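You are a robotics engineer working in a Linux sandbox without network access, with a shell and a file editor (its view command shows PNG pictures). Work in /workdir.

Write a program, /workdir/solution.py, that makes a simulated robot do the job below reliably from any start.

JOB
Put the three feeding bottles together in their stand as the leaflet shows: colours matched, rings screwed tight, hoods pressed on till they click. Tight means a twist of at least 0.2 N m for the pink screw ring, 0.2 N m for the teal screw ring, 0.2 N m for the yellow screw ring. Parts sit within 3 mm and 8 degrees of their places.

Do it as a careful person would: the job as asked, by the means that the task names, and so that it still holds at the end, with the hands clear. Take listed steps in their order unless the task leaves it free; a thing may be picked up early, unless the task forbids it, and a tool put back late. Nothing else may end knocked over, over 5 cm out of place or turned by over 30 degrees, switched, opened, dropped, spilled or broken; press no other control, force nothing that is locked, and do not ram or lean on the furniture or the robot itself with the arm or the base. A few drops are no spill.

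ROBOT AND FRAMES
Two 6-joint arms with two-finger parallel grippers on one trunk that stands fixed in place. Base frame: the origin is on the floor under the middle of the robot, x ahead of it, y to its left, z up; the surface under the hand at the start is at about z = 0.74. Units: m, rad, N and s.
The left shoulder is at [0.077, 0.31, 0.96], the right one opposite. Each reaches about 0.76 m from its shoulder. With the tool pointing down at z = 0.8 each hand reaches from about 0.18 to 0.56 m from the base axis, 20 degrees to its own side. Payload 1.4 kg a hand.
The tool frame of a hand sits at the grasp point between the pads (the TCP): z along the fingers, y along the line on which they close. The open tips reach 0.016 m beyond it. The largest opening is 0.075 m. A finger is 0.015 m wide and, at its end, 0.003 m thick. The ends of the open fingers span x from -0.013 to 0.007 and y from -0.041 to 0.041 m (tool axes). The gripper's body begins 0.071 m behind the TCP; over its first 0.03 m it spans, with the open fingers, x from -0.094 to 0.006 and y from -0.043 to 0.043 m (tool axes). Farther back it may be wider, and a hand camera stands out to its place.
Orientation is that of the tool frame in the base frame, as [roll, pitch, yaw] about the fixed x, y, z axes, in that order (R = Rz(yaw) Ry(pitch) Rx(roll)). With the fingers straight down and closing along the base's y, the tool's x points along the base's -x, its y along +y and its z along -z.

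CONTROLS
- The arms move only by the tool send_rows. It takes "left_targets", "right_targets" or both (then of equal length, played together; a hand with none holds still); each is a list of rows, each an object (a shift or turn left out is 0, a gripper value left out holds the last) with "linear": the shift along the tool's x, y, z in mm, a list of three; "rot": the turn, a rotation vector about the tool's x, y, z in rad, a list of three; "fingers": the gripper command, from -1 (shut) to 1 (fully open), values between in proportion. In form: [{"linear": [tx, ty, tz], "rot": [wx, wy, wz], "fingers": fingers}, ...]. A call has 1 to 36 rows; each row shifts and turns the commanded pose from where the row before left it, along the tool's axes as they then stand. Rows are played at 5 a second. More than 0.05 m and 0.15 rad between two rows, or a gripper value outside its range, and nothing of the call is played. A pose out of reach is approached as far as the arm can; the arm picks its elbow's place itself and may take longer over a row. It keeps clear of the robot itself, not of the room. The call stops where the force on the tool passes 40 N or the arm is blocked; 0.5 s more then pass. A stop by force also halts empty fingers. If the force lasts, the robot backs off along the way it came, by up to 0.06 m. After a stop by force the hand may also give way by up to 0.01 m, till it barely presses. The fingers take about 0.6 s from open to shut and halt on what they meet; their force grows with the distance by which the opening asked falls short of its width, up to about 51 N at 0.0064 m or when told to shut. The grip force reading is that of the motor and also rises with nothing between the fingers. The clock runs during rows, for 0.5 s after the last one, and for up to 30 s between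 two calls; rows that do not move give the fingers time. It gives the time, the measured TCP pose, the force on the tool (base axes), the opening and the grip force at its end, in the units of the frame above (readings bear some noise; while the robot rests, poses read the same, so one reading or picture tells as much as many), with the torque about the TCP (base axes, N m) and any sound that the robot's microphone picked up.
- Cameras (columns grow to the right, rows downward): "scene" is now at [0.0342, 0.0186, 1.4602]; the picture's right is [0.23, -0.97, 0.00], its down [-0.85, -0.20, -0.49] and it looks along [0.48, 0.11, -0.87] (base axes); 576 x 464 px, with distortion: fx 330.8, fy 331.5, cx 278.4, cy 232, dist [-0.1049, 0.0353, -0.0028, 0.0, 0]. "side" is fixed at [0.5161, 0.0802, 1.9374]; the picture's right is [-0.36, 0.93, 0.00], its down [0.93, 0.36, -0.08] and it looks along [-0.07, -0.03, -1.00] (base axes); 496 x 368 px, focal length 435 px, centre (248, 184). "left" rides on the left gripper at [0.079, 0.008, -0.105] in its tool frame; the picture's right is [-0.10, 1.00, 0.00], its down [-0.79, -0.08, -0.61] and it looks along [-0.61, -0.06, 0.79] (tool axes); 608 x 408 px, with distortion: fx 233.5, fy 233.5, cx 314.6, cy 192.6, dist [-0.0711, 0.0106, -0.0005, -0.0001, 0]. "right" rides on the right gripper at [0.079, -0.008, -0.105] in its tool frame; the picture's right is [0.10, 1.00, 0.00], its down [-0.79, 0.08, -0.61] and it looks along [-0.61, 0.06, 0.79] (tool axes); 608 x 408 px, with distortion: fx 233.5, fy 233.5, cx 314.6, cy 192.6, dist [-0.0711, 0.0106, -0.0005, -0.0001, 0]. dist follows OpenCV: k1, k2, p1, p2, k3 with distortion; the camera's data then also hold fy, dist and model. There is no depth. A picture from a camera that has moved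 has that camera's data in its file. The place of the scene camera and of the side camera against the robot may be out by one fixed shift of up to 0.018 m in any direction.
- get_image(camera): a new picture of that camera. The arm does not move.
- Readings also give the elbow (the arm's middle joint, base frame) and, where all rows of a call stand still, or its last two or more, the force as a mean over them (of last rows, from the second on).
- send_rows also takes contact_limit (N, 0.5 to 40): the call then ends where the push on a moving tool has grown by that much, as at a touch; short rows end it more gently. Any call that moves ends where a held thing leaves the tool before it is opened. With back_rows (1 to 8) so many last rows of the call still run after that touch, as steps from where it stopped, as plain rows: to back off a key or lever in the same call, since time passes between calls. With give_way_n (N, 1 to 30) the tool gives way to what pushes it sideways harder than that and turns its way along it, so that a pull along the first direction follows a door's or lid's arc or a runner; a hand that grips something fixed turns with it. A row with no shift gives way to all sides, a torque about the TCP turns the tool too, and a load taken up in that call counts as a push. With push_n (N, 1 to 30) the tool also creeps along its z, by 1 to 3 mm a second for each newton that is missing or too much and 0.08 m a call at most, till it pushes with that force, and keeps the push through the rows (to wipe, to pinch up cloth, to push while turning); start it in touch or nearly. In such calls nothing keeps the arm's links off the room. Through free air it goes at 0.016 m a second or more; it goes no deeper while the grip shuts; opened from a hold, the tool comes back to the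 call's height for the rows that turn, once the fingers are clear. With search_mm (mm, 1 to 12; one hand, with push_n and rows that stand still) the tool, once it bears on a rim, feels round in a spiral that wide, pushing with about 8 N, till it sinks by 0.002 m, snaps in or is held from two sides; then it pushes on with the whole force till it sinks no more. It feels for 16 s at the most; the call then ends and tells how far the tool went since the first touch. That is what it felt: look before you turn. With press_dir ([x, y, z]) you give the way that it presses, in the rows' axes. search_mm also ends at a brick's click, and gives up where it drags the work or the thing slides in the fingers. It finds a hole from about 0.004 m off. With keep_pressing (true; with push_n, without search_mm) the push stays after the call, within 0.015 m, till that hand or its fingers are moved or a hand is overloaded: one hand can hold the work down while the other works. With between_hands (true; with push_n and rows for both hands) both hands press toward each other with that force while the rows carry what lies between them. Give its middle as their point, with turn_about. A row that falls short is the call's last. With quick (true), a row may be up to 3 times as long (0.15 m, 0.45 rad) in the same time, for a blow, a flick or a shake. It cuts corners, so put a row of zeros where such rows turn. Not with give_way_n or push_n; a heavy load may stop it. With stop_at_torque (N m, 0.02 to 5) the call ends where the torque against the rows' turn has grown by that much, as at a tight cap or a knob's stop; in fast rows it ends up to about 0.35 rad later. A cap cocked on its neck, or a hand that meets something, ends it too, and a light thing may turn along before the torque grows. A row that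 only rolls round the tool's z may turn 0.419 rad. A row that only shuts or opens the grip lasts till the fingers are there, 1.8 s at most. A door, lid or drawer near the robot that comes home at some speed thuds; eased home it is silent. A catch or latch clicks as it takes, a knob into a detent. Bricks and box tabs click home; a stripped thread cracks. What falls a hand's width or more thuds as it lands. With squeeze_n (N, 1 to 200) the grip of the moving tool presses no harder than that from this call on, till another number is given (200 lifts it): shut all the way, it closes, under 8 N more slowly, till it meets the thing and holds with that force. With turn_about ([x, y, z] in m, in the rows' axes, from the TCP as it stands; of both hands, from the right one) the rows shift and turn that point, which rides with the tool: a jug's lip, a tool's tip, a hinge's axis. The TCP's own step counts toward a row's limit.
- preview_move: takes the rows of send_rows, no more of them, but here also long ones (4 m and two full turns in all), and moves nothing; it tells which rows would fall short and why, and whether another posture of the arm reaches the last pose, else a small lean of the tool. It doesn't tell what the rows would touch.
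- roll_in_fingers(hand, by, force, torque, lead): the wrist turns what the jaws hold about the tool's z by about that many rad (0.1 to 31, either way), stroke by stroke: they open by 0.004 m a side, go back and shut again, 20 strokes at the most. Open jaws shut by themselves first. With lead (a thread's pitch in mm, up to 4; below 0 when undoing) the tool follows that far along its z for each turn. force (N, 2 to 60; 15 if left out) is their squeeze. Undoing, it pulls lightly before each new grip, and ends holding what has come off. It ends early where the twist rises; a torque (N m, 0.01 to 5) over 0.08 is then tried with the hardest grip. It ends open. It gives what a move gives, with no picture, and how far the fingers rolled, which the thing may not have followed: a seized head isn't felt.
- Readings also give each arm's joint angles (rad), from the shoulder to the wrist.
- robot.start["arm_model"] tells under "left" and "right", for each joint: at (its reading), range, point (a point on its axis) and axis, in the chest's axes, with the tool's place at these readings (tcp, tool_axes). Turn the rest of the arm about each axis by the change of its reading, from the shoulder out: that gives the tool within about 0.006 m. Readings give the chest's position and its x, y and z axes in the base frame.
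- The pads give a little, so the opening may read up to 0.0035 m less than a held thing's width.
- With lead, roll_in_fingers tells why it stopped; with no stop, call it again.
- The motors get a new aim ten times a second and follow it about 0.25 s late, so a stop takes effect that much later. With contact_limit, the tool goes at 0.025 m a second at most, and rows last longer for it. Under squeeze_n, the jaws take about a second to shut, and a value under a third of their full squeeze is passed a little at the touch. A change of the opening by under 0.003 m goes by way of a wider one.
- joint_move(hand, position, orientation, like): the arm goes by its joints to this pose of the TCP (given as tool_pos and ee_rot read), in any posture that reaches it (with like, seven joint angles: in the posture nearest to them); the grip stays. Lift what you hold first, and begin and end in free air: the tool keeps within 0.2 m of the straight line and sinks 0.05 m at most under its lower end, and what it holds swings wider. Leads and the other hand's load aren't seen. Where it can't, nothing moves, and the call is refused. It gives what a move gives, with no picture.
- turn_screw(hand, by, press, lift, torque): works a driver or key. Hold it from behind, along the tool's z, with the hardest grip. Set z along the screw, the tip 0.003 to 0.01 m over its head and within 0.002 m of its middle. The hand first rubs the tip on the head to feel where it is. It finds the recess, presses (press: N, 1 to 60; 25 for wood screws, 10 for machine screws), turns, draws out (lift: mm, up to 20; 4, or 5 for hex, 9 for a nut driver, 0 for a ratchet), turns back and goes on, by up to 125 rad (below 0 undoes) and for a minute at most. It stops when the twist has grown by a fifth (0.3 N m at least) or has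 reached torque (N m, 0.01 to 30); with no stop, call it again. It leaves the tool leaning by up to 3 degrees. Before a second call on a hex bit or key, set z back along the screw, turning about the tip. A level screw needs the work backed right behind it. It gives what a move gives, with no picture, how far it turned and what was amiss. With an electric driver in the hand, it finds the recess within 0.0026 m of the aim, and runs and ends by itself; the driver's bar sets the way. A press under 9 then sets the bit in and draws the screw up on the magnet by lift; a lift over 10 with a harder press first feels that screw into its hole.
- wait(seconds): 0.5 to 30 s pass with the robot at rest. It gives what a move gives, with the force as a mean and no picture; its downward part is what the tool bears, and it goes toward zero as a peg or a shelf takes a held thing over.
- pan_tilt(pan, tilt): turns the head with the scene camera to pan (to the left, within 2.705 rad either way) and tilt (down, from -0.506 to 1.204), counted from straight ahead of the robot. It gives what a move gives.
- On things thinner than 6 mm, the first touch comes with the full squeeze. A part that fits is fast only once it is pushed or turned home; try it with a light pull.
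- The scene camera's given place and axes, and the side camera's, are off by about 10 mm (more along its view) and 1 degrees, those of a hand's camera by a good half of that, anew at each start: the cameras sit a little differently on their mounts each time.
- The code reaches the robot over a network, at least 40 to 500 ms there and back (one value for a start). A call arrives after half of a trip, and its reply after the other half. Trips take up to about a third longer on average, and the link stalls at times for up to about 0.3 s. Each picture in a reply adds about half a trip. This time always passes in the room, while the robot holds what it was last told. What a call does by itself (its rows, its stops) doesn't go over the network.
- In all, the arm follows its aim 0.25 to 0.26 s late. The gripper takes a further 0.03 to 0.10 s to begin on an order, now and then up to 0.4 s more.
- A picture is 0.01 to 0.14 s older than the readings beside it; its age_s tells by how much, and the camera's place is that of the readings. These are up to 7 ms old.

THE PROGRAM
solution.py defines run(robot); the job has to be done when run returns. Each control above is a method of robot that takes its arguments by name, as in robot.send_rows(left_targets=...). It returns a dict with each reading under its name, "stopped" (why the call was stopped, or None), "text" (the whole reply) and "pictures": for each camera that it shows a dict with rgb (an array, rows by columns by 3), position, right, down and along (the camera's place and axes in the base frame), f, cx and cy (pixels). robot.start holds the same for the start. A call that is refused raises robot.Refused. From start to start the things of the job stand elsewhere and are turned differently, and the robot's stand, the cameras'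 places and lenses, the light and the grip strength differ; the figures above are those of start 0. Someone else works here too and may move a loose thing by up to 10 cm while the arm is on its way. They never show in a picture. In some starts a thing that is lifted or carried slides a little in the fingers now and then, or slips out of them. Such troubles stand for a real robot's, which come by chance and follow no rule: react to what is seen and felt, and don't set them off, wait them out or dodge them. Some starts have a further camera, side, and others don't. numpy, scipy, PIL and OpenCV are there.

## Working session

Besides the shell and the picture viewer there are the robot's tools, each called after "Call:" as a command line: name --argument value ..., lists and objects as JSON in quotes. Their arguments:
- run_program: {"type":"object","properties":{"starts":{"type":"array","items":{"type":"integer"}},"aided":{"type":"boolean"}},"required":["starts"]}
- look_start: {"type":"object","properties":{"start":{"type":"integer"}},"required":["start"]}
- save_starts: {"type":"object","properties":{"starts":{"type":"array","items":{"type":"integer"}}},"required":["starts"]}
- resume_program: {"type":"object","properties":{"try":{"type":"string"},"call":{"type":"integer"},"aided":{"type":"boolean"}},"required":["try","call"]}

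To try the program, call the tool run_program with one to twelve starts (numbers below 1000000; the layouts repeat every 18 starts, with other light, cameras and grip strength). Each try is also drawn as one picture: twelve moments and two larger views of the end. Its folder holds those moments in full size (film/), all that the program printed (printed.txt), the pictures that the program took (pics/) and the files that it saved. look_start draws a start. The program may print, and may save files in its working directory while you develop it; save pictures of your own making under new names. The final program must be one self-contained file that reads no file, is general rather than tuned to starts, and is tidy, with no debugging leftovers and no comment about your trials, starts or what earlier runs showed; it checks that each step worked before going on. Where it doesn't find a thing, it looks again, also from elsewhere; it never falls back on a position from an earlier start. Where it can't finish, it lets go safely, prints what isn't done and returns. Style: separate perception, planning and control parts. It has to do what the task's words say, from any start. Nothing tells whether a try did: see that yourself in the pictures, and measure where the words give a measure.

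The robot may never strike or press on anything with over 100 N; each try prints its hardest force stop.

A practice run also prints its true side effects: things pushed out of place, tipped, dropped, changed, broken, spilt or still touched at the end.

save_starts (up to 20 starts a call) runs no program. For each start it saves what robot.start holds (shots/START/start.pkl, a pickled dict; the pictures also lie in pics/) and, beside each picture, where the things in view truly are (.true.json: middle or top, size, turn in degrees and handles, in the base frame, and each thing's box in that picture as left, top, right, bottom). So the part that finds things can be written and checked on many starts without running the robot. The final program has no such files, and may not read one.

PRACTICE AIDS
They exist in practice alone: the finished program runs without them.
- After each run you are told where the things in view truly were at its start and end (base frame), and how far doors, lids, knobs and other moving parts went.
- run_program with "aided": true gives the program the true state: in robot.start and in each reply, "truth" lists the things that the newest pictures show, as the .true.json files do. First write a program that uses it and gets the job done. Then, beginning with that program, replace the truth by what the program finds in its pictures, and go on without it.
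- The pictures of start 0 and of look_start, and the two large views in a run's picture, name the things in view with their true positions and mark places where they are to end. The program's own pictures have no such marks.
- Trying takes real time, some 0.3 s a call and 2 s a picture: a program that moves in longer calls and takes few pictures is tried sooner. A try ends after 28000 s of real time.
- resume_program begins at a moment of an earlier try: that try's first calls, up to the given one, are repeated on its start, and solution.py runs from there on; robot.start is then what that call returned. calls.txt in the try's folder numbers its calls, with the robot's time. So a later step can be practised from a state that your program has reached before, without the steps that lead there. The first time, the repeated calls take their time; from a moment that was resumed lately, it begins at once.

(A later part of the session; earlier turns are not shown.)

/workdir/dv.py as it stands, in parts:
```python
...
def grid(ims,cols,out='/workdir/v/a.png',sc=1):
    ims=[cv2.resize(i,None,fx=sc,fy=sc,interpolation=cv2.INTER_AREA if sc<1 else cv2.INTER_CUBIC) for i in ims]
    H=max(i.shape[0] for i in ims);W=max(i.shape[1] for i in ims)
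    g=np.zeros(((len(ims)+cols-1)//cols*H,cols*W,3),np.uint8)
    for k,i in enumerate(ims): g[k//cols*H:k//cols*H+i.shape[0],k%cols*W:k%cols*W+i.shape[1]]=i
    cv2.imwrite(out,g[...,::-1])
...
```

```bash
cd /workdir; sed -n 400,928p src/b_see.py
```

```text
        own = self._sketch()
        points, pixels = (np.concatenate(part) for part in zip(*[(patch.points, patch.pixels) for patch in own]))
        shown = ((pixels > 0) & (pixels < self.picture.size)).all(1)
        if not shown.any():
            return self.prior
        jacobian = self._pixel_jacobian(np.tile(points[shown].mean(0), (2, 1)), np.eye(2))
        scatter = jacobian @ self.prior @ jacobian.T
        spread = np.sqrt(scatter.diagonal().max())
        if spread < 1.5:
            return self.prior
        moved = best_shift(self.picture, own, self.others, int(min(3 * spread, 50)), spread)[0]
        gain = self.prior @ jacobian.T @ inv(scatter + 2 * np.eye(2))
        self.delta = gain @ moved
        return self.prior - gain @ jacobian @ self.prior

    def _roam(self):
        """Try many poses at once and narrow in on those whose outline runs along edges; gives the covariance left."""
        picture, covariance, random = self.picture, self.prior, np.random.default_rng(0)
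        shown = picture.valid.astype(np.float32)
        for patch in self.others:
            if patch.depth < norm(self.start[:3, 3]) or patch.colour == "dark":
                cv2.fillConvexPoly(shown, patch.pixels.astype(np.int32), 0)
        for width in (7, 5, 4, 3, 2, 2):
            for colour, *outline in self._outline():
                points, _, normals = (values[:: 1 + len(values) // 100] for values in outline)
                deltas = random.multivariate_normal(self.delta, covariance, 1000)
                moved = points @ Rotation.from_rotvec(-deltas[:, 3:]).as_matrix() + deltas[:, None, :3]
                pixels = picture.to_pixels(carry(self.start, moved))
                inside, outside = pixels - width * normals, pixels + width * normals
                contrast = ramp(norm(sample(picture.lab, inside) - sample(picture.lab, outside)), 2, 10)
                member = picture.classes[colour]
                ending = sample(member, inside - self.fringe * normals) - sample(member, outside) * (not self.any_edge)
                scores = ((contrast + ending - 1) * sample(shown, outside)).mean(1)
                best = deltas[np.argsort(0.005 * (deltas @ inv(self.prior) * deltas).sum(1) - scores)[:50]]
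                self.delta, covariance = best.mean(0), 1.5 * np.cov(best.T)
        return covariance

    def _outline(self):
        """Points of the visible outline for each colour: on the thing, in the picture, and outward normals."""
        own = self._sketch()
        if not own:
            return
        window = Window(self.picture, own, 4)
        pose = self.start @ small_move(self.delta)
        farthest = max(patch.depth for patch in own)
        cover = window.depth(self.others + [patch._replace(depth=0) for patch in own
                                            if not patch.sharp and patch.depth < farthest])
        cover = cv2.erode(np.where(window.cut(self.picture.valid), cover, 0), np.ones((5, 5), np.uint8))
        for colour in sorted({patch.colour for patch in own if patch.sharp}):
            patches = [patch for patch in own if patch.sharp and patch.colour == colour]
            depth = window.depth(patches)
            clear = np.isfinite(depth) & (depth <= cover)
            if colour == self.thing.colour and clear.any():
                self.fill = window.cut(self.picture.classes[colour])[clear].mean()
            first = np.concatenate([patch.points for patch in patches])
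            second = np.concatenate([part for patch in patches for part in (patch.points[1:], patch.points[:1])])
            ends = np.r_[0, np.cumsum(norm(second - first))]
            spacing = max(2.5 * norm(pose[:3, 3]) / self.picture.focal, self.thing.shape.radius / 60)
            along = np.interp(np.arange(0, ends[-1] - 1e-9, spacing), ends, np.arange(len(ends)))
            edge = along.astype(int)
            points = first[edge] + (along - edge)[:, None] * (second - first)[edge]
            seen = carry(pose, points)
            pixels = self.picture.to_pixels(seen)
            tangents = (self.picture.to_pixels(carry(pose, second)) - self.picture.to_pixels(carry(pose, first)))[edge]
            normals = tangents[:, ::-1] * (1, -1) / (norm(tangents)[:, None] + 1e-9)
            keep = np.isinf(pick_pixels(depth, pixels + 1.8 * normals - window.low))
            keep &= pick_pixels(cover, pixels - window.low) > norm(seen)
            alike = np.less(*(window.depth([patch for patch in self.others if (patch.colour == colour) == same])
                              for same in (True, False)))
            keep &= ~pick_pixels(alike, pixels + 3 * normals - window.low)
            if keep.any():
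                yield colour, points[keep], pixels[keep], normals[keep]

    def _edges(self, colour, pixels, normals, spreads):
        """Offsets along the normals to the edges at which a colour class ends; NaN where there is none."""
        reach = np.ceil(min(2.5 * spreads.max(), 14)) + 3
        steps = np.arange(-reach - self.fringe, reach + 0.1, 0.5)
        lines = pixels[:, None] + steps[:, None] * normals[:, None]
        slope = norm(np.gradient(sample(self.picture.lab, lines, cv2.INTER_CUBIC), axis=1))
        member = sample(self.picture.classes[colour], lines)
        within = np.maximum(ndimage.maximum_filter1d(member, 5),
                            0.8 * ndimage.maximum_filter1d(member, 5 + 2 * self.fringe, origin=self.fringe))
        ending = within[:, :-6] - ndimage.minimum_filter1d(member, 7)[:, 6:]
        before, here, after, steps = slope[:, 2:-4], slope[:, 3:-3], slope[:, 4:-2], steps[3:-3]
        ending = np.maximum(ending, 0.7 * self.any_edge * ramp(here, 0.3, 0.9))
        score = np.sqrt(here) * ending * ((here >= before) & (here > after) & (ending > 0.3))
        score *= np.exp(-0.25 * (steps / spreads[:, None]) ** 2)
        best = np.arange(len(pixels)), score.argmax(1)
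        fine = 0.25 * (before - after)[best] / np.minimum((before - 2 * here + after)[best], -1e-6)
        return np.where(score[best] > 0.05, steps[best[1]] + fine, np.nan)

    def _refine(self, covariance):
        """Robust Gauss-Newton steps; a seventh unknown takes up blur that swells the whole outline."""
        stiffness = np.pad(inv(self.prior), (0, 1))
        stiffness[6, 6] = 1 / 0.3**2
        for _ in range(6):
            rows, offsets, widest = [], [], 0.0
            for colour, points, pixels, normals in self._outline():
                jacobian = self._pixel_jacobian(points, normals)
                spreads = np.sqrt(((jacobian @ covariance) * jacobian).sum(1) + 1)
                rows.append(np.c_[jacobian, np.ones(len(points))])
                offsets.append(self._edges(colour, pixels, normals, spreads))
                widest = max(widest, np.median(spreads))
            found = np.isfinite(np.concatenate(offsets + [[]]))
            if found.sum() < 10:
                self.support, self.in_view = 0.0, self.in_view * (len(found) > 15)
                return
            rows, state = np.concatenate(rows)[found], np.r_[self.delta, 0]
            targets = np.concatenate(offsets)[found] + rows @ state
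            for scale in (2 * widest, widest, widest / 2, 0.6):
                weights = 1 / (1 + ((targets - rows @ state) / scale) ** 2) / self.EDGE_NOISE**2
                system, pull = rows.T @ (rows * weights[:, None]), rows.T @ (weights * targets)
                state = np.linalg.solve(system + stiffness, pull)
            moved = abs(rows[:, :6] @ (state[:6] - self.delta)).max()
            self.delta, covariance = state[:6], covariance / 5
            self.support = (abs(targets - rows @ state) < 1.0).sum() / len(found)
            if moved < 0.7:
                break
        share = system[:6, 6] / (system[6, 6] + stiffness[6, 6])
        information, pull = system[:6, :6] - np.outer(share, system[6, :6]), pull[:6] - share * pull[6]
        misjudged_range = 0.015 * np.r_[inv(self.start)[:3, 3], 0, 0, 0] * (self.thing.kind not in ("stand", "gripper"))
        model_error = np.diag(self.MODEL_ERROR * self.ROUGHNESS.get(self.thing.kind, 1)) ** 2
        soften = inv(np.eye(6) + information @ (model_error + np.outer(misjudged_range, misjudged_range)))
        self.information, self.pull = soften @ information, soften @ pull
        likely = np.linalg.solve(self.information + stiffness[:6, :6], self.pull)
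        self.surprise = likely @ stiffness[:6, :6] @ likely


# ======================================================================================
# Perception: the world
# ======================================================================================

def stated_pose(data):
    """The pose of a camera as its picture states it."""
    pose = shift(data["position"])
    pose[:3, :3] = Rotation.from_matrix(np.c_[data["right"], data["down"], data["along"]]).as_matrix()
    return pose


def read_tool(readings, hand):
    """The pose of a tool as its motors read it, from the arm's base."""
    pose = shift(np.array(readings[hand + "_tool_pos"]) - ARM_BASE[hand])
    pose[:3, :3] = Rotation.from_euler("xyz", readings[hand + "_ee_rot"]).as_matrix()
    return pose


Guess = namedtuple("Guess", "gain kind pose rest")
Sighting = namedtuple("Sighting", "picture others pose")


class World:
    """All that is believed about the table, the things on it and the robot's true poses."""

    def __init__(self):
        self.belief = Filter()
        self.tools = {hand: Tool(self.belief, hand) for hand in HANDS}
        self.grippers = {hand: Thing(self.belief, "gripper", "dark") for hand in HANDS}
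        for hand in HANDS:
            self.grippers[hand].place(self.tools[hand], np.eye(4), 0, 0)
        self.cameras = {}
        self.table = None
        self.leaflet = Thing(self.belief, "leaflet", "white")
        self.stand = Thing(self.belief, "stand", "white")
        self.trays = [Thing(self.belief, kind, "grey") for kind in ("tube tray", "post tray")]
        self.facings = dict.fromkeys(self.trays, np.zeros(3))
        self.parts = [Thing(self.belief, kind, {"straw": "blue", "teat": "white"}.get(kind, colour))
                      for kind in STEPS for colour in COLOURS]
        self.things = [self.leaflet, self.stand] + self.trays + self.parts

    def part(self, kind, colour):
        return next(part for part in self.parts if (part.kind, part.colour) == (kind, colour))

    def well(self, colour):
        """The pose of a bottle that stands in the well of a colour."""
        return self.stand.pose @ shift(np.r_[np.array(WELLS[colour]) * MM, BOTTLE_IN_WELL])

    def seat(self, kind, colour):
        """Where a part comes to rest when it is put on, before it is screwed or pressed home."""
        if kind == "bottle":
            return self.well(colour)
        bottle = self.part("bottle", colour)
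        below = bottle.pose if bottle.parent is self.stand else self.well(colour)
        height = {"ring": RING_ON_THREAD, "hood": HOOD_ON_RING}.get(kind, SEATS[kind])
        return shift(below[:3, 3] + height * Z) @ spin(Z, yaw_of(self.stand.pose))

    def parts_at(self, pose):
        """The parts that have been put into the well below a pose."""
        return [part for part in self.parts
                if part.rides_on(self.stand) and norm((part.position - pose[:3, 3])[:2]) < 0.03]

    def covered(self, thing):
        cover = {"straw": "teat", "teat": "hood", "ring": "hood"}.get(thing.kind)
        return thing.rides_on(self.stand) and any(part.kind == cover for part in self.parts_at(thing.pose))

    def follow(self, readings):
        for hand in HANDS:
            joints = solve_joints(read_tool(readings, hand))
            if np.isfinite(joints).all():
                self.tools[hand].follow(joints)
            self.grippers[hand].shape = gripper_shape(round(readings[hand + "_finger_gap"] / MM * 2) / 2)

    def develop(self, name, data):
        """Make a picture of what a camera gave; its first one tells how the camera is mounted."""
        if name not in self.cameras:
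            self.cameras[name] = Camera(self.belief)
            if name in HANDS:
                tool = self.tools[name]
                read = shift(ARM_BASE[name]) @ link_frames(tool.reading)[-1]
                self.cameras[name].place(tool, inv(read) @ stated_pose(data), 5, 0.7)
            else:
                self.cameras[name].place(None, stated_pose(data), 14, 1.2)
        picture = Picture(data, self.cameras[name])
        self.cameras[name].picture = picture.extract(())
        return picture

    def backdrop(self, picture, leave_out, near=None):
        """Patches of the known things; with near, only of those in about the same line of sight."""
        to_camera, patches = inv(picture.camera.pose), []
        for other in self.things + list(self.grippers.values()):
            if other.known and other not in leave_out:
                seen = to_camera @ other.pose
                if near is not None:
                    a, b = seen[:3, 3], (to_camera @ near.pose)[:3, 3]
                    span = other.shape.radius / norm(a) + near.shape.radius / norm(b)
                    if norm(a / norm(a) - b / norm(b)) > span + 0.1:
                        continue
                patches += sketch(picture, other.shape, other.colour, seen)
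        return patches

    def fit(self, picture, thing, slack=0.0):
        """Fit a thing, with more doubt about its pose if slack is given; also gives how the filter's errors move it."""
        jacobian = adjoint(inv(thing.pose)) @ (thing.motion() - picture.camera.motion())
        prior = jacobian @ self.belief.covariance @ jacobian.T + slack
        roam = np.any(slack) and thing.parent is not None
        return Fit(picture, thing, self.backdrop(picture, [thing], thing), prior, roam), jacobian

    def measure(self, picture, thing, slack=0.0, rival=None):
        """Fit a thing and take the fit in if it is good and beats its rival; gives the better of the two."""
        fit, jacobian = self.fit(picture, thing, slack)
        if not fit.beats(rival):
            return rival or fit
        thing.loosen(slack)
        self.belief.update(jacobian, fit.information, fit.pull)
        thing.misses, thing.times_seen = 0, thing.times_seen + 1
        if thing in self.trays:
            self.orient_tray(picture, thing)
        if thing.parent is None:
            colours = [piece.colour or thing.colour for piece in thing.shape.pieces]
            sighting = Sighting(picture.extract(colours), fit.others, inv(picture.camera.pose) @ thing.pose)
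            thing.sightings = thing.sightings[-3:] + [sighting]
        return fit

    def seen_askew(self, picture, part):
        """Whether a part is seen at its seat, and the pose in which it is seen if it lies askew there."""
        straight = self.measure(picture, part)
        askew = self.fit(picture, part, part.spread((5, 5, 6), (11, 11, 4)))[0]
        if not askew.beats(straight):
            return straight.good, None
< truncated lines 259-278 >
...isses += 1
            thing.refuted = bool(fits[thing].support < 0.3 and fits[thing].in_view > 0.6)
            thing.times_seen = max(thing.times_seen - thing.refuted, 0)
        return {thing for thing in known if fits[thing].good}

    @staticmethod
    def slack(thing):
        """How a thing may have been nudged, or have slid in the fingers, since it was last seen."""
        if isinstance(thing.parent, Tool):
            across, swivel = {"collar": (1, 12), "straw": (1, 12), "teat": (0.15, 1.5)}.get(thing.kind, (0.25, 8))
            return thing.spread((4, across, 5), (6 * across, swivel, 6 * across), np.zeros(3))
        return thing.spread((4, 4, 0.3), (0, 0, 3)) * (thing.parent is None)

    def find_turn(self, picture, collar):
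        """Measure a collar that may have turned any way round its bottle; tells whether it was seen."""
        others, seen = self.backdrop(picture, [collar], collar), inv(picture.camera.pose) @ collar.pose
        turns = spin(Z, np.arange(-90, 90, 6) * DEG)
        sketches = [sketch(picture, collar.shape, collar.colour, seen @ turn) for turn in turns]
        gains = [best_shift(picture, own, others, 2)[1] if own else 0 for own in sketches]
        if max(gains) < 100:
            return False
        collar.change_axes(turns[np.argmax(gains)])
        return self.measure(picture, collar, collar.spread(0, (0, 0, 4))).good

    def find_table(self, picture):
        """The table top as the rectangle that holds the most wood: its pose and its half sizes."""
        xs, ys = np.arange(0.05, 1.3, 5 * MM), np.arange(-0.9, 1.2, 5 * MM)
        spots = np.stack(np.meshgrid(xs, ys, [TABLE], indexing="ij"), -1)[:, :, 0]
        covered = np.maximum(picture.classes["grey"], picture.classes["white"])
        evidence = (np.maximum(picture.classes["wood"], 0.4 * covered) - 0.5) * picture.valid

        def best_run(values):
            total = np.cumsum(values - 1)
            end = np.argmax(total - np.minimum.accumulate(total))
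            return slice(np.argmin(total[:end + 1]), end + 1)

        def rectangle(turn):
            pixels = picture.project(carry(turn, spots))
            wood = sample(evidence, pixels)
            across = best_run(wood[abs(xs - 0.65) < 0.3].sum(0))
            along = best_run(wood[:, across].sum(1))
            corners = np.c_[xs[along][[0, -1]], ys[across][[0, -1]], [TABLE] * 2]
            return wood[along, across].sum(), turn @ shift(corners.mean(0)), np.ptp(corners, axis=0)[:2] / 2

        self.table = max(map(rectangle, spin(Z, np.arange(-10, 10, 0.5) * DEG)), key=lambda tried: tried[0])[1:]

    def find_leaflet(self, picture):
        """The leaflet is where its lower outline parts white paper from wood."""
        def outline(inset):
            bottom = [(0, y, inset) for y in np.linspace(-200, 200, 16)]
            sides = [(0, side * (211 - inset), z) for side in (-1, 1) for z in np.linspace(10, 140, 8)]
            return carry(LEAFLET_LEAN, np.array(bottom + sides) * MM)

        pose = self.table[0]
        for step, inset in ((15 * MM, 14), (1 * MM, 5)):
            offsets = np.array(list(product(np.arange(-20, 21) * step, np.arange(-20, 21) * step, [0])))
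            poses = combine(pose, shift(offsets), spin(Z, np.arange(-4, 5) * inset / 4 * DEG))
            paper = pick_pixels(picture.classes["white"], picture.project(carry(poses, outline(inset))))
            wood = pick_pixels(picture.classes["wood"], picture.project(carry(poses, outline(-inset))))
            scores = (paper * wood).sum(1)
            pose = small_move(np.mean([delta_of(good) for good in poses[scores >= 0.97 * scores.max()]], 0))
        self.leaflet.place(None, pose, 0, 0)

    def inside_table(self, points):
        """How far points lie inside the edges of the table."""
        pose, half = self.table
        return (half - abs(carry(inv(pose), points)[..., :2])).min(-1)

    def ground(self, point):
        """The height of the surface on which a part at this point would rest."""
        for thing in [self.stand] + self.trays:
            top = thing.shape.pieces[0].points.max(0)
            if thing.known and (abs(carry(inv(thing.pose), point)[0, :2]) < top[:2]).all():
                return TABLE + top[2]
        return TABLE

    def plausible(self, point):
        if self.inside_table(point)[0] < 0 or min(norm((point - base)[:2]) for base in ARM_BASE.values()) > 0.88:
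            return False
        behind = carry(inv(self.leaflet.pose), point)[0]
        return behind[0] < -0.01 or abs(behind[1]) > 0.225 + 0.3 * behind[0]

    def over_table(self, picture):
        """The picture with every colour class blanked where it shows neither the table nor what is on it."""
        pose, half = self.table
        top = Shape([slab(*(2 * half / MM + 10), [0, 40], 1)])
        mask = np.zeros(picture.valid.shape, np.float32)
        for patch in sketch(picture, top, None, inv(picture.camera.pose) @ pose):
            cv2.fillConvexPoly(mask, patch.pixels.astype(np.int32), 1)
        blanked = copy(picture)
        blanked.classes = {colour: member * mask for colour, member in picture.classes.items()}
        return blanked

    def seeds(self, picture, colour, size, others):
        """Pixels in the middle of blobs of a colour that no known thing explains."""
        free = picture.classes[colour] * picture.valid
        for patch in others:
            if patch.colour == colour:
                cv2.fillConvexPoly(free, np.round(patch.pixels).astype(np.int32), 0)
                cv2.polylines(free, [np.round(patch.pixels).astype(np.int32)], True, 0, 4)
        radius = size * picture.focal / (picture.camera.position[2] - TABLE + 0.1)
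        step = max(1, int(radius / 3))
        dense = ndimage.gaussian_filter(cv2.blur(free, (step, step))[::step, ::step], radius / step / 2)
        peaks = np.argwhere((dense == ndimage.maximum_filter(dense, int(2 * radius / step) | 1)) & (dense > 0.12))
        peaks = peaks[np.argsort(-dense[tuple(peaks.T)])][:, ::-1] * step
        return list(peaks.astype(float))

    def rests(self, picture, thing, seed):
        """The ways in which a thing seen near a pixel may rest, each with its height if that is not on the ground."""
        if not thing.may_have_fallen or thing.kind not in STEPS:
            return [(rest, None) for rest in usual_rests(thing.kind)]
        ways = [(rest, None) for rest in RESTS[thing.kind]]
        for seat in (self.seat(thing.kind, colour) for colour in COLOURS):
            point = picture.on_level(seed, seat[2, 3])
            its_turn = len(self.parts_at(seat)) == STEPS.index(thing.kind)
            if its_turn and point is not None and norm(point - seat[:3, 3]) < 0.05:
                ways += [(PERCHED, seat[2, 3] + 4 * MM)] + [(ACROSS, seat[2, 3] + 30 * MM)] * (thing.kind == "straw")
        return ways

    def guesses(self, picture, thing, seed, others):
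        """The best pose near a seed pixel for each way in which the thing may rest."""
        to_camera, shape = inv(picture.camera.pose), thing.shape
        family = [(thing, np.eye(4))] + [(part, inv(thing.pose) @ part.pose)
                                         for part in self.parts if part.rides_on(thing)]
        for rest, perch in self.rests(picture, thing, seed):
            leaning = spin(X, rest[0] * DEG)
            lift = -carry(leaning, shape.points)[:, 2].min()

            def attempt(yaw, pixel, reach):
                point = picture.on_level(pixel, perch or TABLE + lift)
                if point is None or self.inside_table(point)[0] < -0.06:
                    return 0, 0, yaw, pixel, None
                if thing.kind in STEPS and not perch:
                    point = picture.on_level(pixel, self.ground(point) + lift)
                pose = shift(point) @ spin(Z, yaw) @ leaning
                own = [patch for member, offset in family
                       for patch in sketch(picture, member.shape, member.colour, to_camera @ pose @ offset)]
                if not own:
                    return 0, 0, yaw, pixel, None
                pixels = reach * shape.radius * picture.focal / norm(point - picture.camera.position)
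                moved, gain, share = best_shift(picture, own, others, int(np.clip(pixels, 2, 60)))
                return gain, share, yaw, pixel + moved, pose

            if rest[0] % 180 or thing is self.stand:
                yaws = np.arange(0, 360, 18)
            else:
                yaws = np.arange(0, 180 if thing.kind == "collar" or thing in self.trays else 1, 15)
            rough = sorted((attempt(yaw * DEG, seed, 0.8) for yaw in yaws), key=lambda tried: -tried[0])
            best = max(rough[:1] + [attempt(yaw, pixel, 0.2) for _, share, yaw, pixel, _ in rough[:4] if share > 0.05],
                       key=lambda tried: tried[0])
            for turn in (6, 3, 0):
                if best[1] > 0.05:
                    turns = {-turn, 0, turn} if len(yaws) > 1 else {0}
                    best = max((attempt(best[2] + t * DEG, best[3], 0.15) for t in turns), key=lambda tried: tried[0])
            if best[1] > 0.12 and self.plausible(best[4][:3, 3]):
                yield Guess(best[0], thing.kind, best[4], rest)

    def search(self, picture, wanted):
        """Look all over a picture for things; gives those found."""
        found = set()
        for colour in dict.fromkeys(thing.colour for thing in wanted):
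            group = [thing for thing in wanted if thing.colour == colour]
            absent = [thing for thing in self.things if any(thing is other or thing.rides_on(other) for other in group)]
            others = self.backdrop(picture, absent)
            kinds = {thing.kind: thing for thing in sorted(group, key=lambda thing: thing.may_have_fallen)}
            size = min(thing.shape.radius for thing in group) * 0.7
            guesses = []
            for seed in self.seeds(picture, colour, size, others)[:25]:
                span = 5 * size * picture.focal / (picture.camera.position[2] - TABLE)
                near = [patch for patch in others
                        if (patch.pixels.min(0) < seed + span).all() and (patch.pixels.max(0) > seed - span).all()]
                for thing in kinds.values():
                    guesses += self.guesses(picture, thing, seed, near)
            for guess in sorted(guesses, key=lambda guess: -guess.gain):
                away = {thing: norm(thing.position - guess.pose[:3, 3]) if thing.known else 0.11
                        for thing in group if thing.kind == guess.kind and thing not in found}
                free = [thing for thing in away if away[thing] < thing.leeway]
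                if free and self.adopt(picture, min(free, key=away.get), guess, set(absent) - found):
                    found.add(min(free, key=away.get))
        return found

    def adopt(self, picture, thing, guess, absent):
        """Move a thing to a guessed pose if that explains more fresh pixels than before and its outline fits."""
        def explained(sighting, pose):
            own = sketch(sighting.picture, thing.shape, thing.colour, sighting.pose @ inv(thing.pose) @ pose)
            return np.array(best_shift(sighting.picture, own, sighting.others, 4)[1:] if own else (0, 0))

        sightings = [Sighting(picture, self.backdrop(picture, absent), inv(picture.camera.pose) @ thing.pose)]
        close = norm(thing.position - guess.pose[:3, 3]) < 2 * thing.shape.radius
        if thing.misses < 2 and close:
            sightings += thing.sightings
        old, new = (sum(explained(sighting, pose)[0] for sighting in sightings) for pose in (thing.pose, guess.pose))
        rivals = [part for part in self.parts if part.known and part.parent is None and part is not thing
                  and thing.kind in STEPS and norm((part.position - guess.pose[:3, 3])[:2]) < 0.022]
        taken = any(not part.lost and (abs(part.position[2] - guess.pose[2, 3]) < 0.02 or part.kind == "bottle")
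                    for part in rivals)
        if taken or explained(sightings[0], guess.pose)[1] < 0.12 or thing.known and new < 1.05 * old + 10:
            return False
        before = dict(vars(thing)), self.belief.covariance.copy()
        _, tilt_spread, height_spread = guess.rest
        thing.times_seen *= close
        thing.place(None, guess.pose, (20, 20, height_spread), (tilt_spread, tilt_spread, 8))
        if self.measure(picture, thing).good:
            for part in rivals:
                part.times_seen = 0
            return True
        vars(thing).update(before[0])
        self.belief.covariance = before[1]
        return False

    def find_rest(self, part, views):
        """Give a fallen part the tilt and turn that best explain several views; their poses are the base frame's."""
        def resting(tilt, yaw):
            turn = spin(Z, yaw * DEG) @ spin(X, tilt * DEG)
            height = self.ground(part.position) - carry(turn, part.shape.points)[:, 2].min()
            return shift(np.r_[part.position[:2], height]) @ turn

        def explained(pose):
            sketches = [sketch(view.picture, part.shape, part.colour, view.pose @ pose) for view in views]
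            return sum(best_shift(view.picture, own, view.others, 14)[1] for view, own in zip(views, sketches) if own)

        upright = resting(0, 0)
        toppled = max((resting(tilt, yaw) for tilt in (20, 90, 112, 138, 160, 177) for yaw in range(0, 360, 15)),
                      key=explained)
        stands = explained(upright) > 0.98 * explained(toppled)
        _, tilt_spread, height_spread = UPRIGHT if stands else (None, 5, 2)
        part.place(None, upright if stands else toppled, (5, 5, height_spread), tilt_spread)
        self.measure(views[-1].picture, part)
        part.sightings = [view._replace(pose=view.pose @ part.pose) for view in views]

    def orient_tray(self, picture, tray):
        """A tray's outline is the same when turned round; the edges of its fixtures tell how it stands."""
        half_turn = spin(Z, np.pi)
        for pose in (tray.pose, tray.pose @ half_turn):
            patches = sketch(picture, tray.shape, tray.colour, inv(picture.camera.pose) @ pose)
            edges = sum(pick_pixels(picture.classes["grey edge"], patch.pixels).mean()
                        for patch in patches if not patch.sharp)
            self.facings[tray] = self.facings[tray] + edges * pose[:3, 0]
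        if self.facings[tray] @ tray.pose[:3, 0] < 0:
            tray.change_axes(half_turn)
            tray.sightings = []

    def discover(self, picture, review=()):
        """Search a picture for whatever is lost, large things first, and for better poses of those under review."""
        found = set()
        for group in ([self.stand], self.trays, self.parts):
            wanted = [thing for thing in group if thing.parent is None and (thing.lost or thing in review)]
            if wanted:
                found |= self.search(self.over_table(picture), wanted)
        return found
```

```bash
cd /workdir; sed -n 655,682p src/b_see.py; ./lg.sh 054_137 228 312 200 | grep -vE "travel|settle|glide" | cut -c1-200; ls runs/054_start137/ov | sed -n 1,400p | tr '\n' ' ' | cut -c1-3000; cat src/z_debug.py; cat pp.py
```

```text
        askew = self.fit(picture, part, part.spread((5, 5, 6), (11, 11, 4)))[0]
        if not askew.beats(straight):
            return straight.good, None
        poses = np.array([part.pose, part.pose @ small_move(askew.delta)])
        pixels_apart = norm(np.subtract(*picture.project(carry(poses, part.shape.points))))
        apart = pixels_apart * norm(askew.start[:3, 3]) / picture.focal
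        return True, poses[1] if apart.mean() > 3 * MM else None

    def track(self, picture, leave_out=()):
        """Measure the known things, the largest in the picture first; gives those that were seen."""
        eye = picture.camera.position
        known = sorted((thing for thing in self.things
                        if thing.known and thing not in (self.leaflet, *leave_out) and not self.covered(thing)),
                       key=lambda thing: norm(thing.position - eye) / thing.shape.radius)
        for thing in known:
            if isinstance(thing.parent, Tool):
                thing.loosen(thing.spread((0.3, 0.1, 0.5), 0.2 if thing.kind == "teat" else 0.5, np.zeros(3)))
        fits = {thing: self.measure(picture, thing) for thing in known}
        for thing in known:
            if (isinstance(thing.parent, Tool) or not fits[thing].good) and fits[thing].in_view > 0.3:
                fits[thing] = self.measure(picture, thing, self.slack(thing), fits[thing])
            if not fits[thing].good and fits[thing].in_view > 0.6:
                thing.misses += 1
            thing.refuted = bool(fits[thing].support < 0.3 and fits[thing].in_view > 0.6)
            thing.times_seen = max(thing.times_seen - thing.refuted, 0)
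        return {thing for thing in known if fits[thing].good}

    @staticmethod
228 put done straw [457 308 840] y137 t0 true [451 309 841] y154 t0
230 look right 3 d [1.3 -1.2 -0.1] bad
230 seat False 0.43 straw [457 309 840] y137 t0 true [451 309 841] y154 t0
232 look right 5 d [-0.3 -0.1 -0.6] bad
232 seat False 0.46 straw [457 309 840] y137 t0 true [451 309 841] y154 t0
234 look right 5 d [-0. 0.2 0.7] bad
234 seat False 0.51 straw [457 309 840] y137 t0 true [451 309 841] y154 t0
234 FIND ['blue straw']
236 look scene 19 d bad
238 look right 4 d [-3.2 -0.7 -0.6] bad teal_collar(0.8 0.03 0.6 1)
240 look right 4 d [2. -0.1 0.9] bad pink_collar(0.9 0.06 0.5 1) teal_collar(0.8 0.22 0.8 0)
240 found straw [576 653 755] y-32 t77 true [451 309 841] y154 t0
242 look right 8 d [-0.8 -0.2 -0.3] bad
244 look right 9 d [3.9 3. -0.] bad
246 look right 10 d [-0.3 -0. -0.3] bad
248 look right 7 d [-0. -0.2 0.] bad blue_straw(1.0 0.00 0.0 0)
248 found straw [498 211 781] y152 t78 true [451 309 841] y154 t0
251 look left 11 d [2.3 0.1 0.4] bad yellow_collar(0.9 0.10 0.3 0)
253 look left 2 d [0.1 -0.9 0.1] bad teal_collar(0.9 0.08 0.4 0) pink_collar(0.9 0.07 0.5 0) yellow_collar(0.9 0.04 0.4 0)
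253 found straw [914 -203 754] y42 t78 true [556 -140 755] y-103 t73
255 look left 1 d [-0.1 0.1 0.] bad yellow_collar(0.9 0.03 0.4 0)
257 look left 1 d [-0.3 -0.1 -0.2] bad
259 look left 1 d [-0.1 -0.3 -0.2] bad
261 look left 1 d [-0.1 0.2 -0.] bad
261 PRINT The straw of the yellow bottle: the blue straw is not in its seat check_seated
261 TASK straw [558 -140 755] y-98 t73 true [556 -140 755] y-103 t73 -> teal MB 331
264 look right 3 d [0.3 -0.7 0.6] bad blue_straw(1.0 0.00 0.0 0)
267 look right 3 d [0.1 -0.3 0.1] bad
267 pick right straw [558 -141 755] y-98 t73 true [556 -140 755] y-103 t73 site 4 cost 15 tilt 10 incl 7 [14 70 -45 56 4. 26]
277 grip 0.0061 [-1.2 -0.2 -2.8]
279 look right 3 d [-0.5 0. -0.4] bad HELD [1.2 0. 5.3] [52 -0.4 -22]
279 relay [370 127 754]
282 look right 4 d [-1.6 1. 0.6] bad HELD [1.3 0. 5.2] [52 -0.5 -22]
288 relay done straw [370 125 754] y1 t78 true [367 126 753] y-3 t76
291 look left 1 d [-0. -0. -0.] bad
293 look left 4 d [0.3 -0.1 -0.4] bad pink_collar(0.7 0.00 0.6 0)
293 pick left straw [371 126 754] y2 t77 true [367 126 753] y-3 t76 site 0 cost -0.7 tilt 11 incl 0 [-41 50 -1. 50 8. 48]
297 MOVED vent straw [366 125 754] t78 [369 127 753] t76 close_on grip set_fingers
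297 grip 0.0402 [0.6 -0.4 1.]
299 look left 4 d [0.7 -0.2 0.] bad pink_collar(0.6 0.00 0.6 0) HELD [26 0.3 19] [-52 -0.5 -23]
301 look left 6 d [-1. -1.3 -1.8] bad teal_collar(0.9 0.15 0.7 3) pink_collar(0.9 0.01 0.5 0) blue_straw(0.6 0.17 0.3 0) HELD [26 0.2 19] [-52 -0.4 -23]
301 put [462 183 840] tilt 66 bottle [462 183 807] y-27 t0 true [474 186 808] y-38 t0
303 look left 2 d [0.4 0.1 0.7] bad HELD [26 0.3 19] [-52 -0.4 -23]
308 MOVED bottle [471 186 809] t3 [474 186 808] t0 let_go open set_fingers
308 MOVED collar [470 186 826] t3 [474 186 825] t0 let_go open set_fingers
308 MOVED vent straw [456 185 856] t1 [474 186 841] t0 let_go open set_fingers
309 put done straw [462 183 840] y77 t0 true [474 186 841] y55 t0
311 look left 0 d [0. 0. 0.] bad blue_straw(0.7 0.08 0.2 2)
311 seat True 0.10 ASKEW [475 188 840] t0 straw [462 183 840] y77 t0 true [474 186 841] y55 t0
101.jpg 107.jpg 109.jpg 111.jpg 116.jpg 119.jpg 121.jpg 127.jpg 129.jpg 131.jpg 137.jpg 139.jpg 141.jpg 150.jpg 152.jpg 156.jpg 165.jpg 167.jpg 169.jpg 180.jpg 182.jpg 185.jpg 190.jpg 192.jpg 194.jpg 20.jpg 203.jpg 206.jpg 209.jpg 217.jpg 219.jpg 22.jpg 221.jpg 230.jpg 232.jpg 234.jpg 236.jpg 238.jpg 24.jpg 240.jpg 242.jpg 244.jpg 246.jpg 248.jpg 251.jpg 253.jpg 255.jpg 257.jpg 259.jpg 26.jpg 261.jpg 264.jpg 267.jpg 279.jpg 28.jpg 282.jpg 291.jpg 293.jpg 299.jpg 30.jpg 301.jpg 303.jpg 311.jpg 313.jpg 316.jpg 319.jpg 328.jpg 33.jpg 330.jpg 332.jpg 334.jpg 336.jpg 338.jpg 340.jpg 342.jpg 344.jpg 35.jpg 356.jpg 358.jpg 361.jpg 364.jpg 37.jpg 372.jpg 374.jpg 376.jpg 378.jpg 384.jpg 386.jpg 39.jpg 397.jpg 399.jpg 401.jpg 403.jpg 405.jpg 407.jpg 41.jpg 410.jpg 419.jpg 421.jpg 423.jpg 425.jpg 427.jpg 429.jpg 43.jpg 431.jpg 433.jpg 435.jpg 437.jpg 439.jpg 441.jpg 443.jpg 445.jpg 447.jpg 449.jpg 45.jpg 451.jpg 453.jpg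 455.jpg 457.jpg 459.jpg 461.jpg 463.jpg 47.jpg 473.jpg 475.jpg 477.jpg 479.jpg 481.jpg 483.jpg 485.jpg 487.jpg 489.jpg 491.jpg 493.jpg 495.jpg 497.jpg 499.jpg 501.jpg 503.jpg 505.jpg 507.jpg 509.jpg 511.jpg 514.jpg 523.jpg 526.jpg 528.jpg 53.jpg 530.jpg 55.jpg 57.jpg 63.jpg 65.jpg 67.jpg 73.jpg 76.jpg 78.jpg 87.jpg 89.jpg 91.jpg 97.jpg 99.jpg 


import sys; sys.path.insert(0,'/workdir')
exec(open('/workdir/dbg.py').read())
import sys,glob,cv2
from dv import grid
# pp.py run cols scale [x0,y0,x1,y1] calls...   raw pictures of a run without debug hooks
run,cols,sc=sys.argv[1],int(sys.argv[2]),float(sys.argv[3]);a=sys.argv[4:];c=(0,0,9999,9999)
if ',' in a[0]: c=tuple(map(int,a.pop(0).split(',')))
d=glob.glob('/workdir/runs/'+run.replace('_','_start'))[0]
N=[int(l.split()[0]) for l in open(d+'/calls.txt') if 'get_image' in l]
F=sorted((f for f in glob.glob(d+'/pics/*.png') if '/000_' not in f),key=lambda f:int(f.split('/')[-1].split('_')[0]));assert len(F)==len(N),(len(F),len(N))
def im(n):
    i=cv2.imread(F[N.index(int(n))])[c[1]:c[3],c[0]:c[2]].copy();cv2.putText(i,n,(5,20),0,.6,(255,255,255),2);return i[...,::-1]
grid([im(n) for n in a],cols,sc=sc)
```

```bash
cd /workdir; cat > og.py <<'E'
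import sys,cv2
from dv import grid
run,cols,sc=sys.argv[1],int(sys.argv[2]),float(sys.argv[3])
def im(n):
    i=cv2.imread('/workdir/runs/%s/ov/%s.jpg'%(run.replace('_','_start'),n));i=cv2.resize(i,(912,612));cv2.putText(i,n,(5,25),0,.9,(255,255,255),2);return i[...,::-1]
grid([im(n) for n in sys.argv[4:]],cols,sc=sc)
E
python3 og.py 054_137 3 0.7 230 232 234 238 240 251 253 293 301; cat tk.py; sed -n 345,400p src/b_see.py
```

```text
import os;os.environ['OPENBLAS_NUM_THREADS']='1'
import pickle,glob,cv2,numpy as np,sol as S
from sol import *
from dv import grid,showfit,overlay,classes
np.set_printoptions(precision=1,suppress=True,linewidth=200)
class U(pickle.Unpickler):
    def persistent_load(s,i):
        if i[0]=='pic':
            p=Picture.__new__(Picture);p.focal,p.centre,p.size=i[1:4];p.valid=np.unpackbits(i[4])[:p.size.prod()].reshape(p.size[::-1]).astype(bool);return p
        return None if i[0]=='robot' else getattr(S,i[1]) if i[0]=='class' else SHAPES[i[1]] if i[0]=='shape' else []
def rdir(run): return glob.glob('/workdir/runs/'+run.replace('_','_start'))[0]
def calls(run,d='tk'): return sorted(int(f[:-4]) for f in os.listdir(rdir(run)+'/'+d))
def load(run,n):
    W,h,d,T=U(open(f'{rdir(run)}/tk/{n}.pkl','rb')).load();d['rgb']=cv2.imdecode(d['rgb'],1);return W,W.develop(h,d),T
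def job(run,n): return U(open(f'{rdir(run)}/st/{n}.pkl','rb')).load()
def true(p,T):
    L=[t for t in T if t['name'].split()[-1]==p.kind and (t['name'].split()[0] not in COLOURS or t['name'].split()[0]==p.colour)]
    if not L: return None
    t=min(L,key=lambda t:norm(p.position-t['centre']));return shift(t['centre'])@spin(Z,t['yaw']*DEG)@spin(X,t['tilt']*DEG)
class Fit:
    """The small move of a thing that lays its outline on the colour edges of a picture."""

    EDGE_NOISE = 1.2
    MODEL_ERROR = np.r_[[0.25 * MM] * 3, [0.1 * DEG] * 3]
    ROUGHNESS = {"tube tray": 6, "post tray": 6}
    # clear plastic mirrors its surroundings near its outline and loses its colour there
    FRINGE = {"bottle": 8 * MM, "hood": 3 * MM}

    def __init__(self, picture, thing, others, prior, roam=False):
        self.picture, self.thing, self.others = picture, thing, others
        self.prior = prior + 1e-12 * np.eye(6)
        self.start = inv(picture.camera.pose) @ thing.pose
        self.delta, self.pull, self.information = np.zeros(6), np.zeros(6), np.zeros((6, 6))
        self.support = self.surprise = self.fill = 0.0
        self.fringe = int(self.FRINGE.get(thing.kind, 0) * picture.focal / norm(self.start[:3, 3]))
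        # away from the table a teat looks like the walls and the paper behind it, so any edge has to do
        self.any_edge = thing.kind == "teat" and thing.position[2] > TABLE + 0.03
        self.in_view = self._share_in_view()
        if self.in_view > (0.3 if thing.kind in STEPS and not isinstance(thing.parent, Thing) else 0.12):
            self._refine(self._roam() if roam else self._slide())

    @property
    def good(self):
        faint = self.thing.colour == "yellow" and self.thing.kind in ("bottle", "hood")
        support, fill = (0.66, 0.2) if self.any_edge else (0.38, 0.35) if faint else (0.55, 0.45)
        return self.support > support and self.fill > fill and self.surprise < 25

    def beats(self, rival):
        return self.good and (rival is None or not rival.good or self.support > rival.support + 0.12)

    def _sketch(self):
        return sketch(self.picture, self.thing.shape, self.thing.colour, self.start @ small_move(self.delta))

    def _share_in_view(self):
        points = self.thing.shape.points
        seen = carry(self.start, points[:: 1 + len(points) // 150])
        pixels = self.picture.to_pixels(seen)
        shown = pick_pixels(self.picture.valid, pixels) & (seen[:, 2] > 0.02)
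        shown &= ((pixels > 0) & (pixels < self.picture.size)).all(1)
        own = self._sketch() if shown.any() else []
        if not own:
            return 0.0
        window = Window(self.picture, own, 2)
        return np.mean(shown & (pick_pixels(window.depth(self.others), pixels - window.low) > norm(seen)))

    def _pixel_jacobian(self, points, directions):
        """How a small move of the thing carries its points along directions in the picture."""
        pose = self.start @ small_move(self.delta)
        seen = carry(pose, points)
        push = np.c_[directions, -(directions * seen[:, :2]).sum(1) / seen[:, 2]] * self.picture.focal / seen[:, 2:]
        return np.c_[push @ self.start[:3, :3], np.cross(points, push @ pose[:3, :3])]

    def _slide(self):
        """Take out the bulk of the error by a shift in the picture; gives the covariance that is left."""
        own = self._sketch()
```

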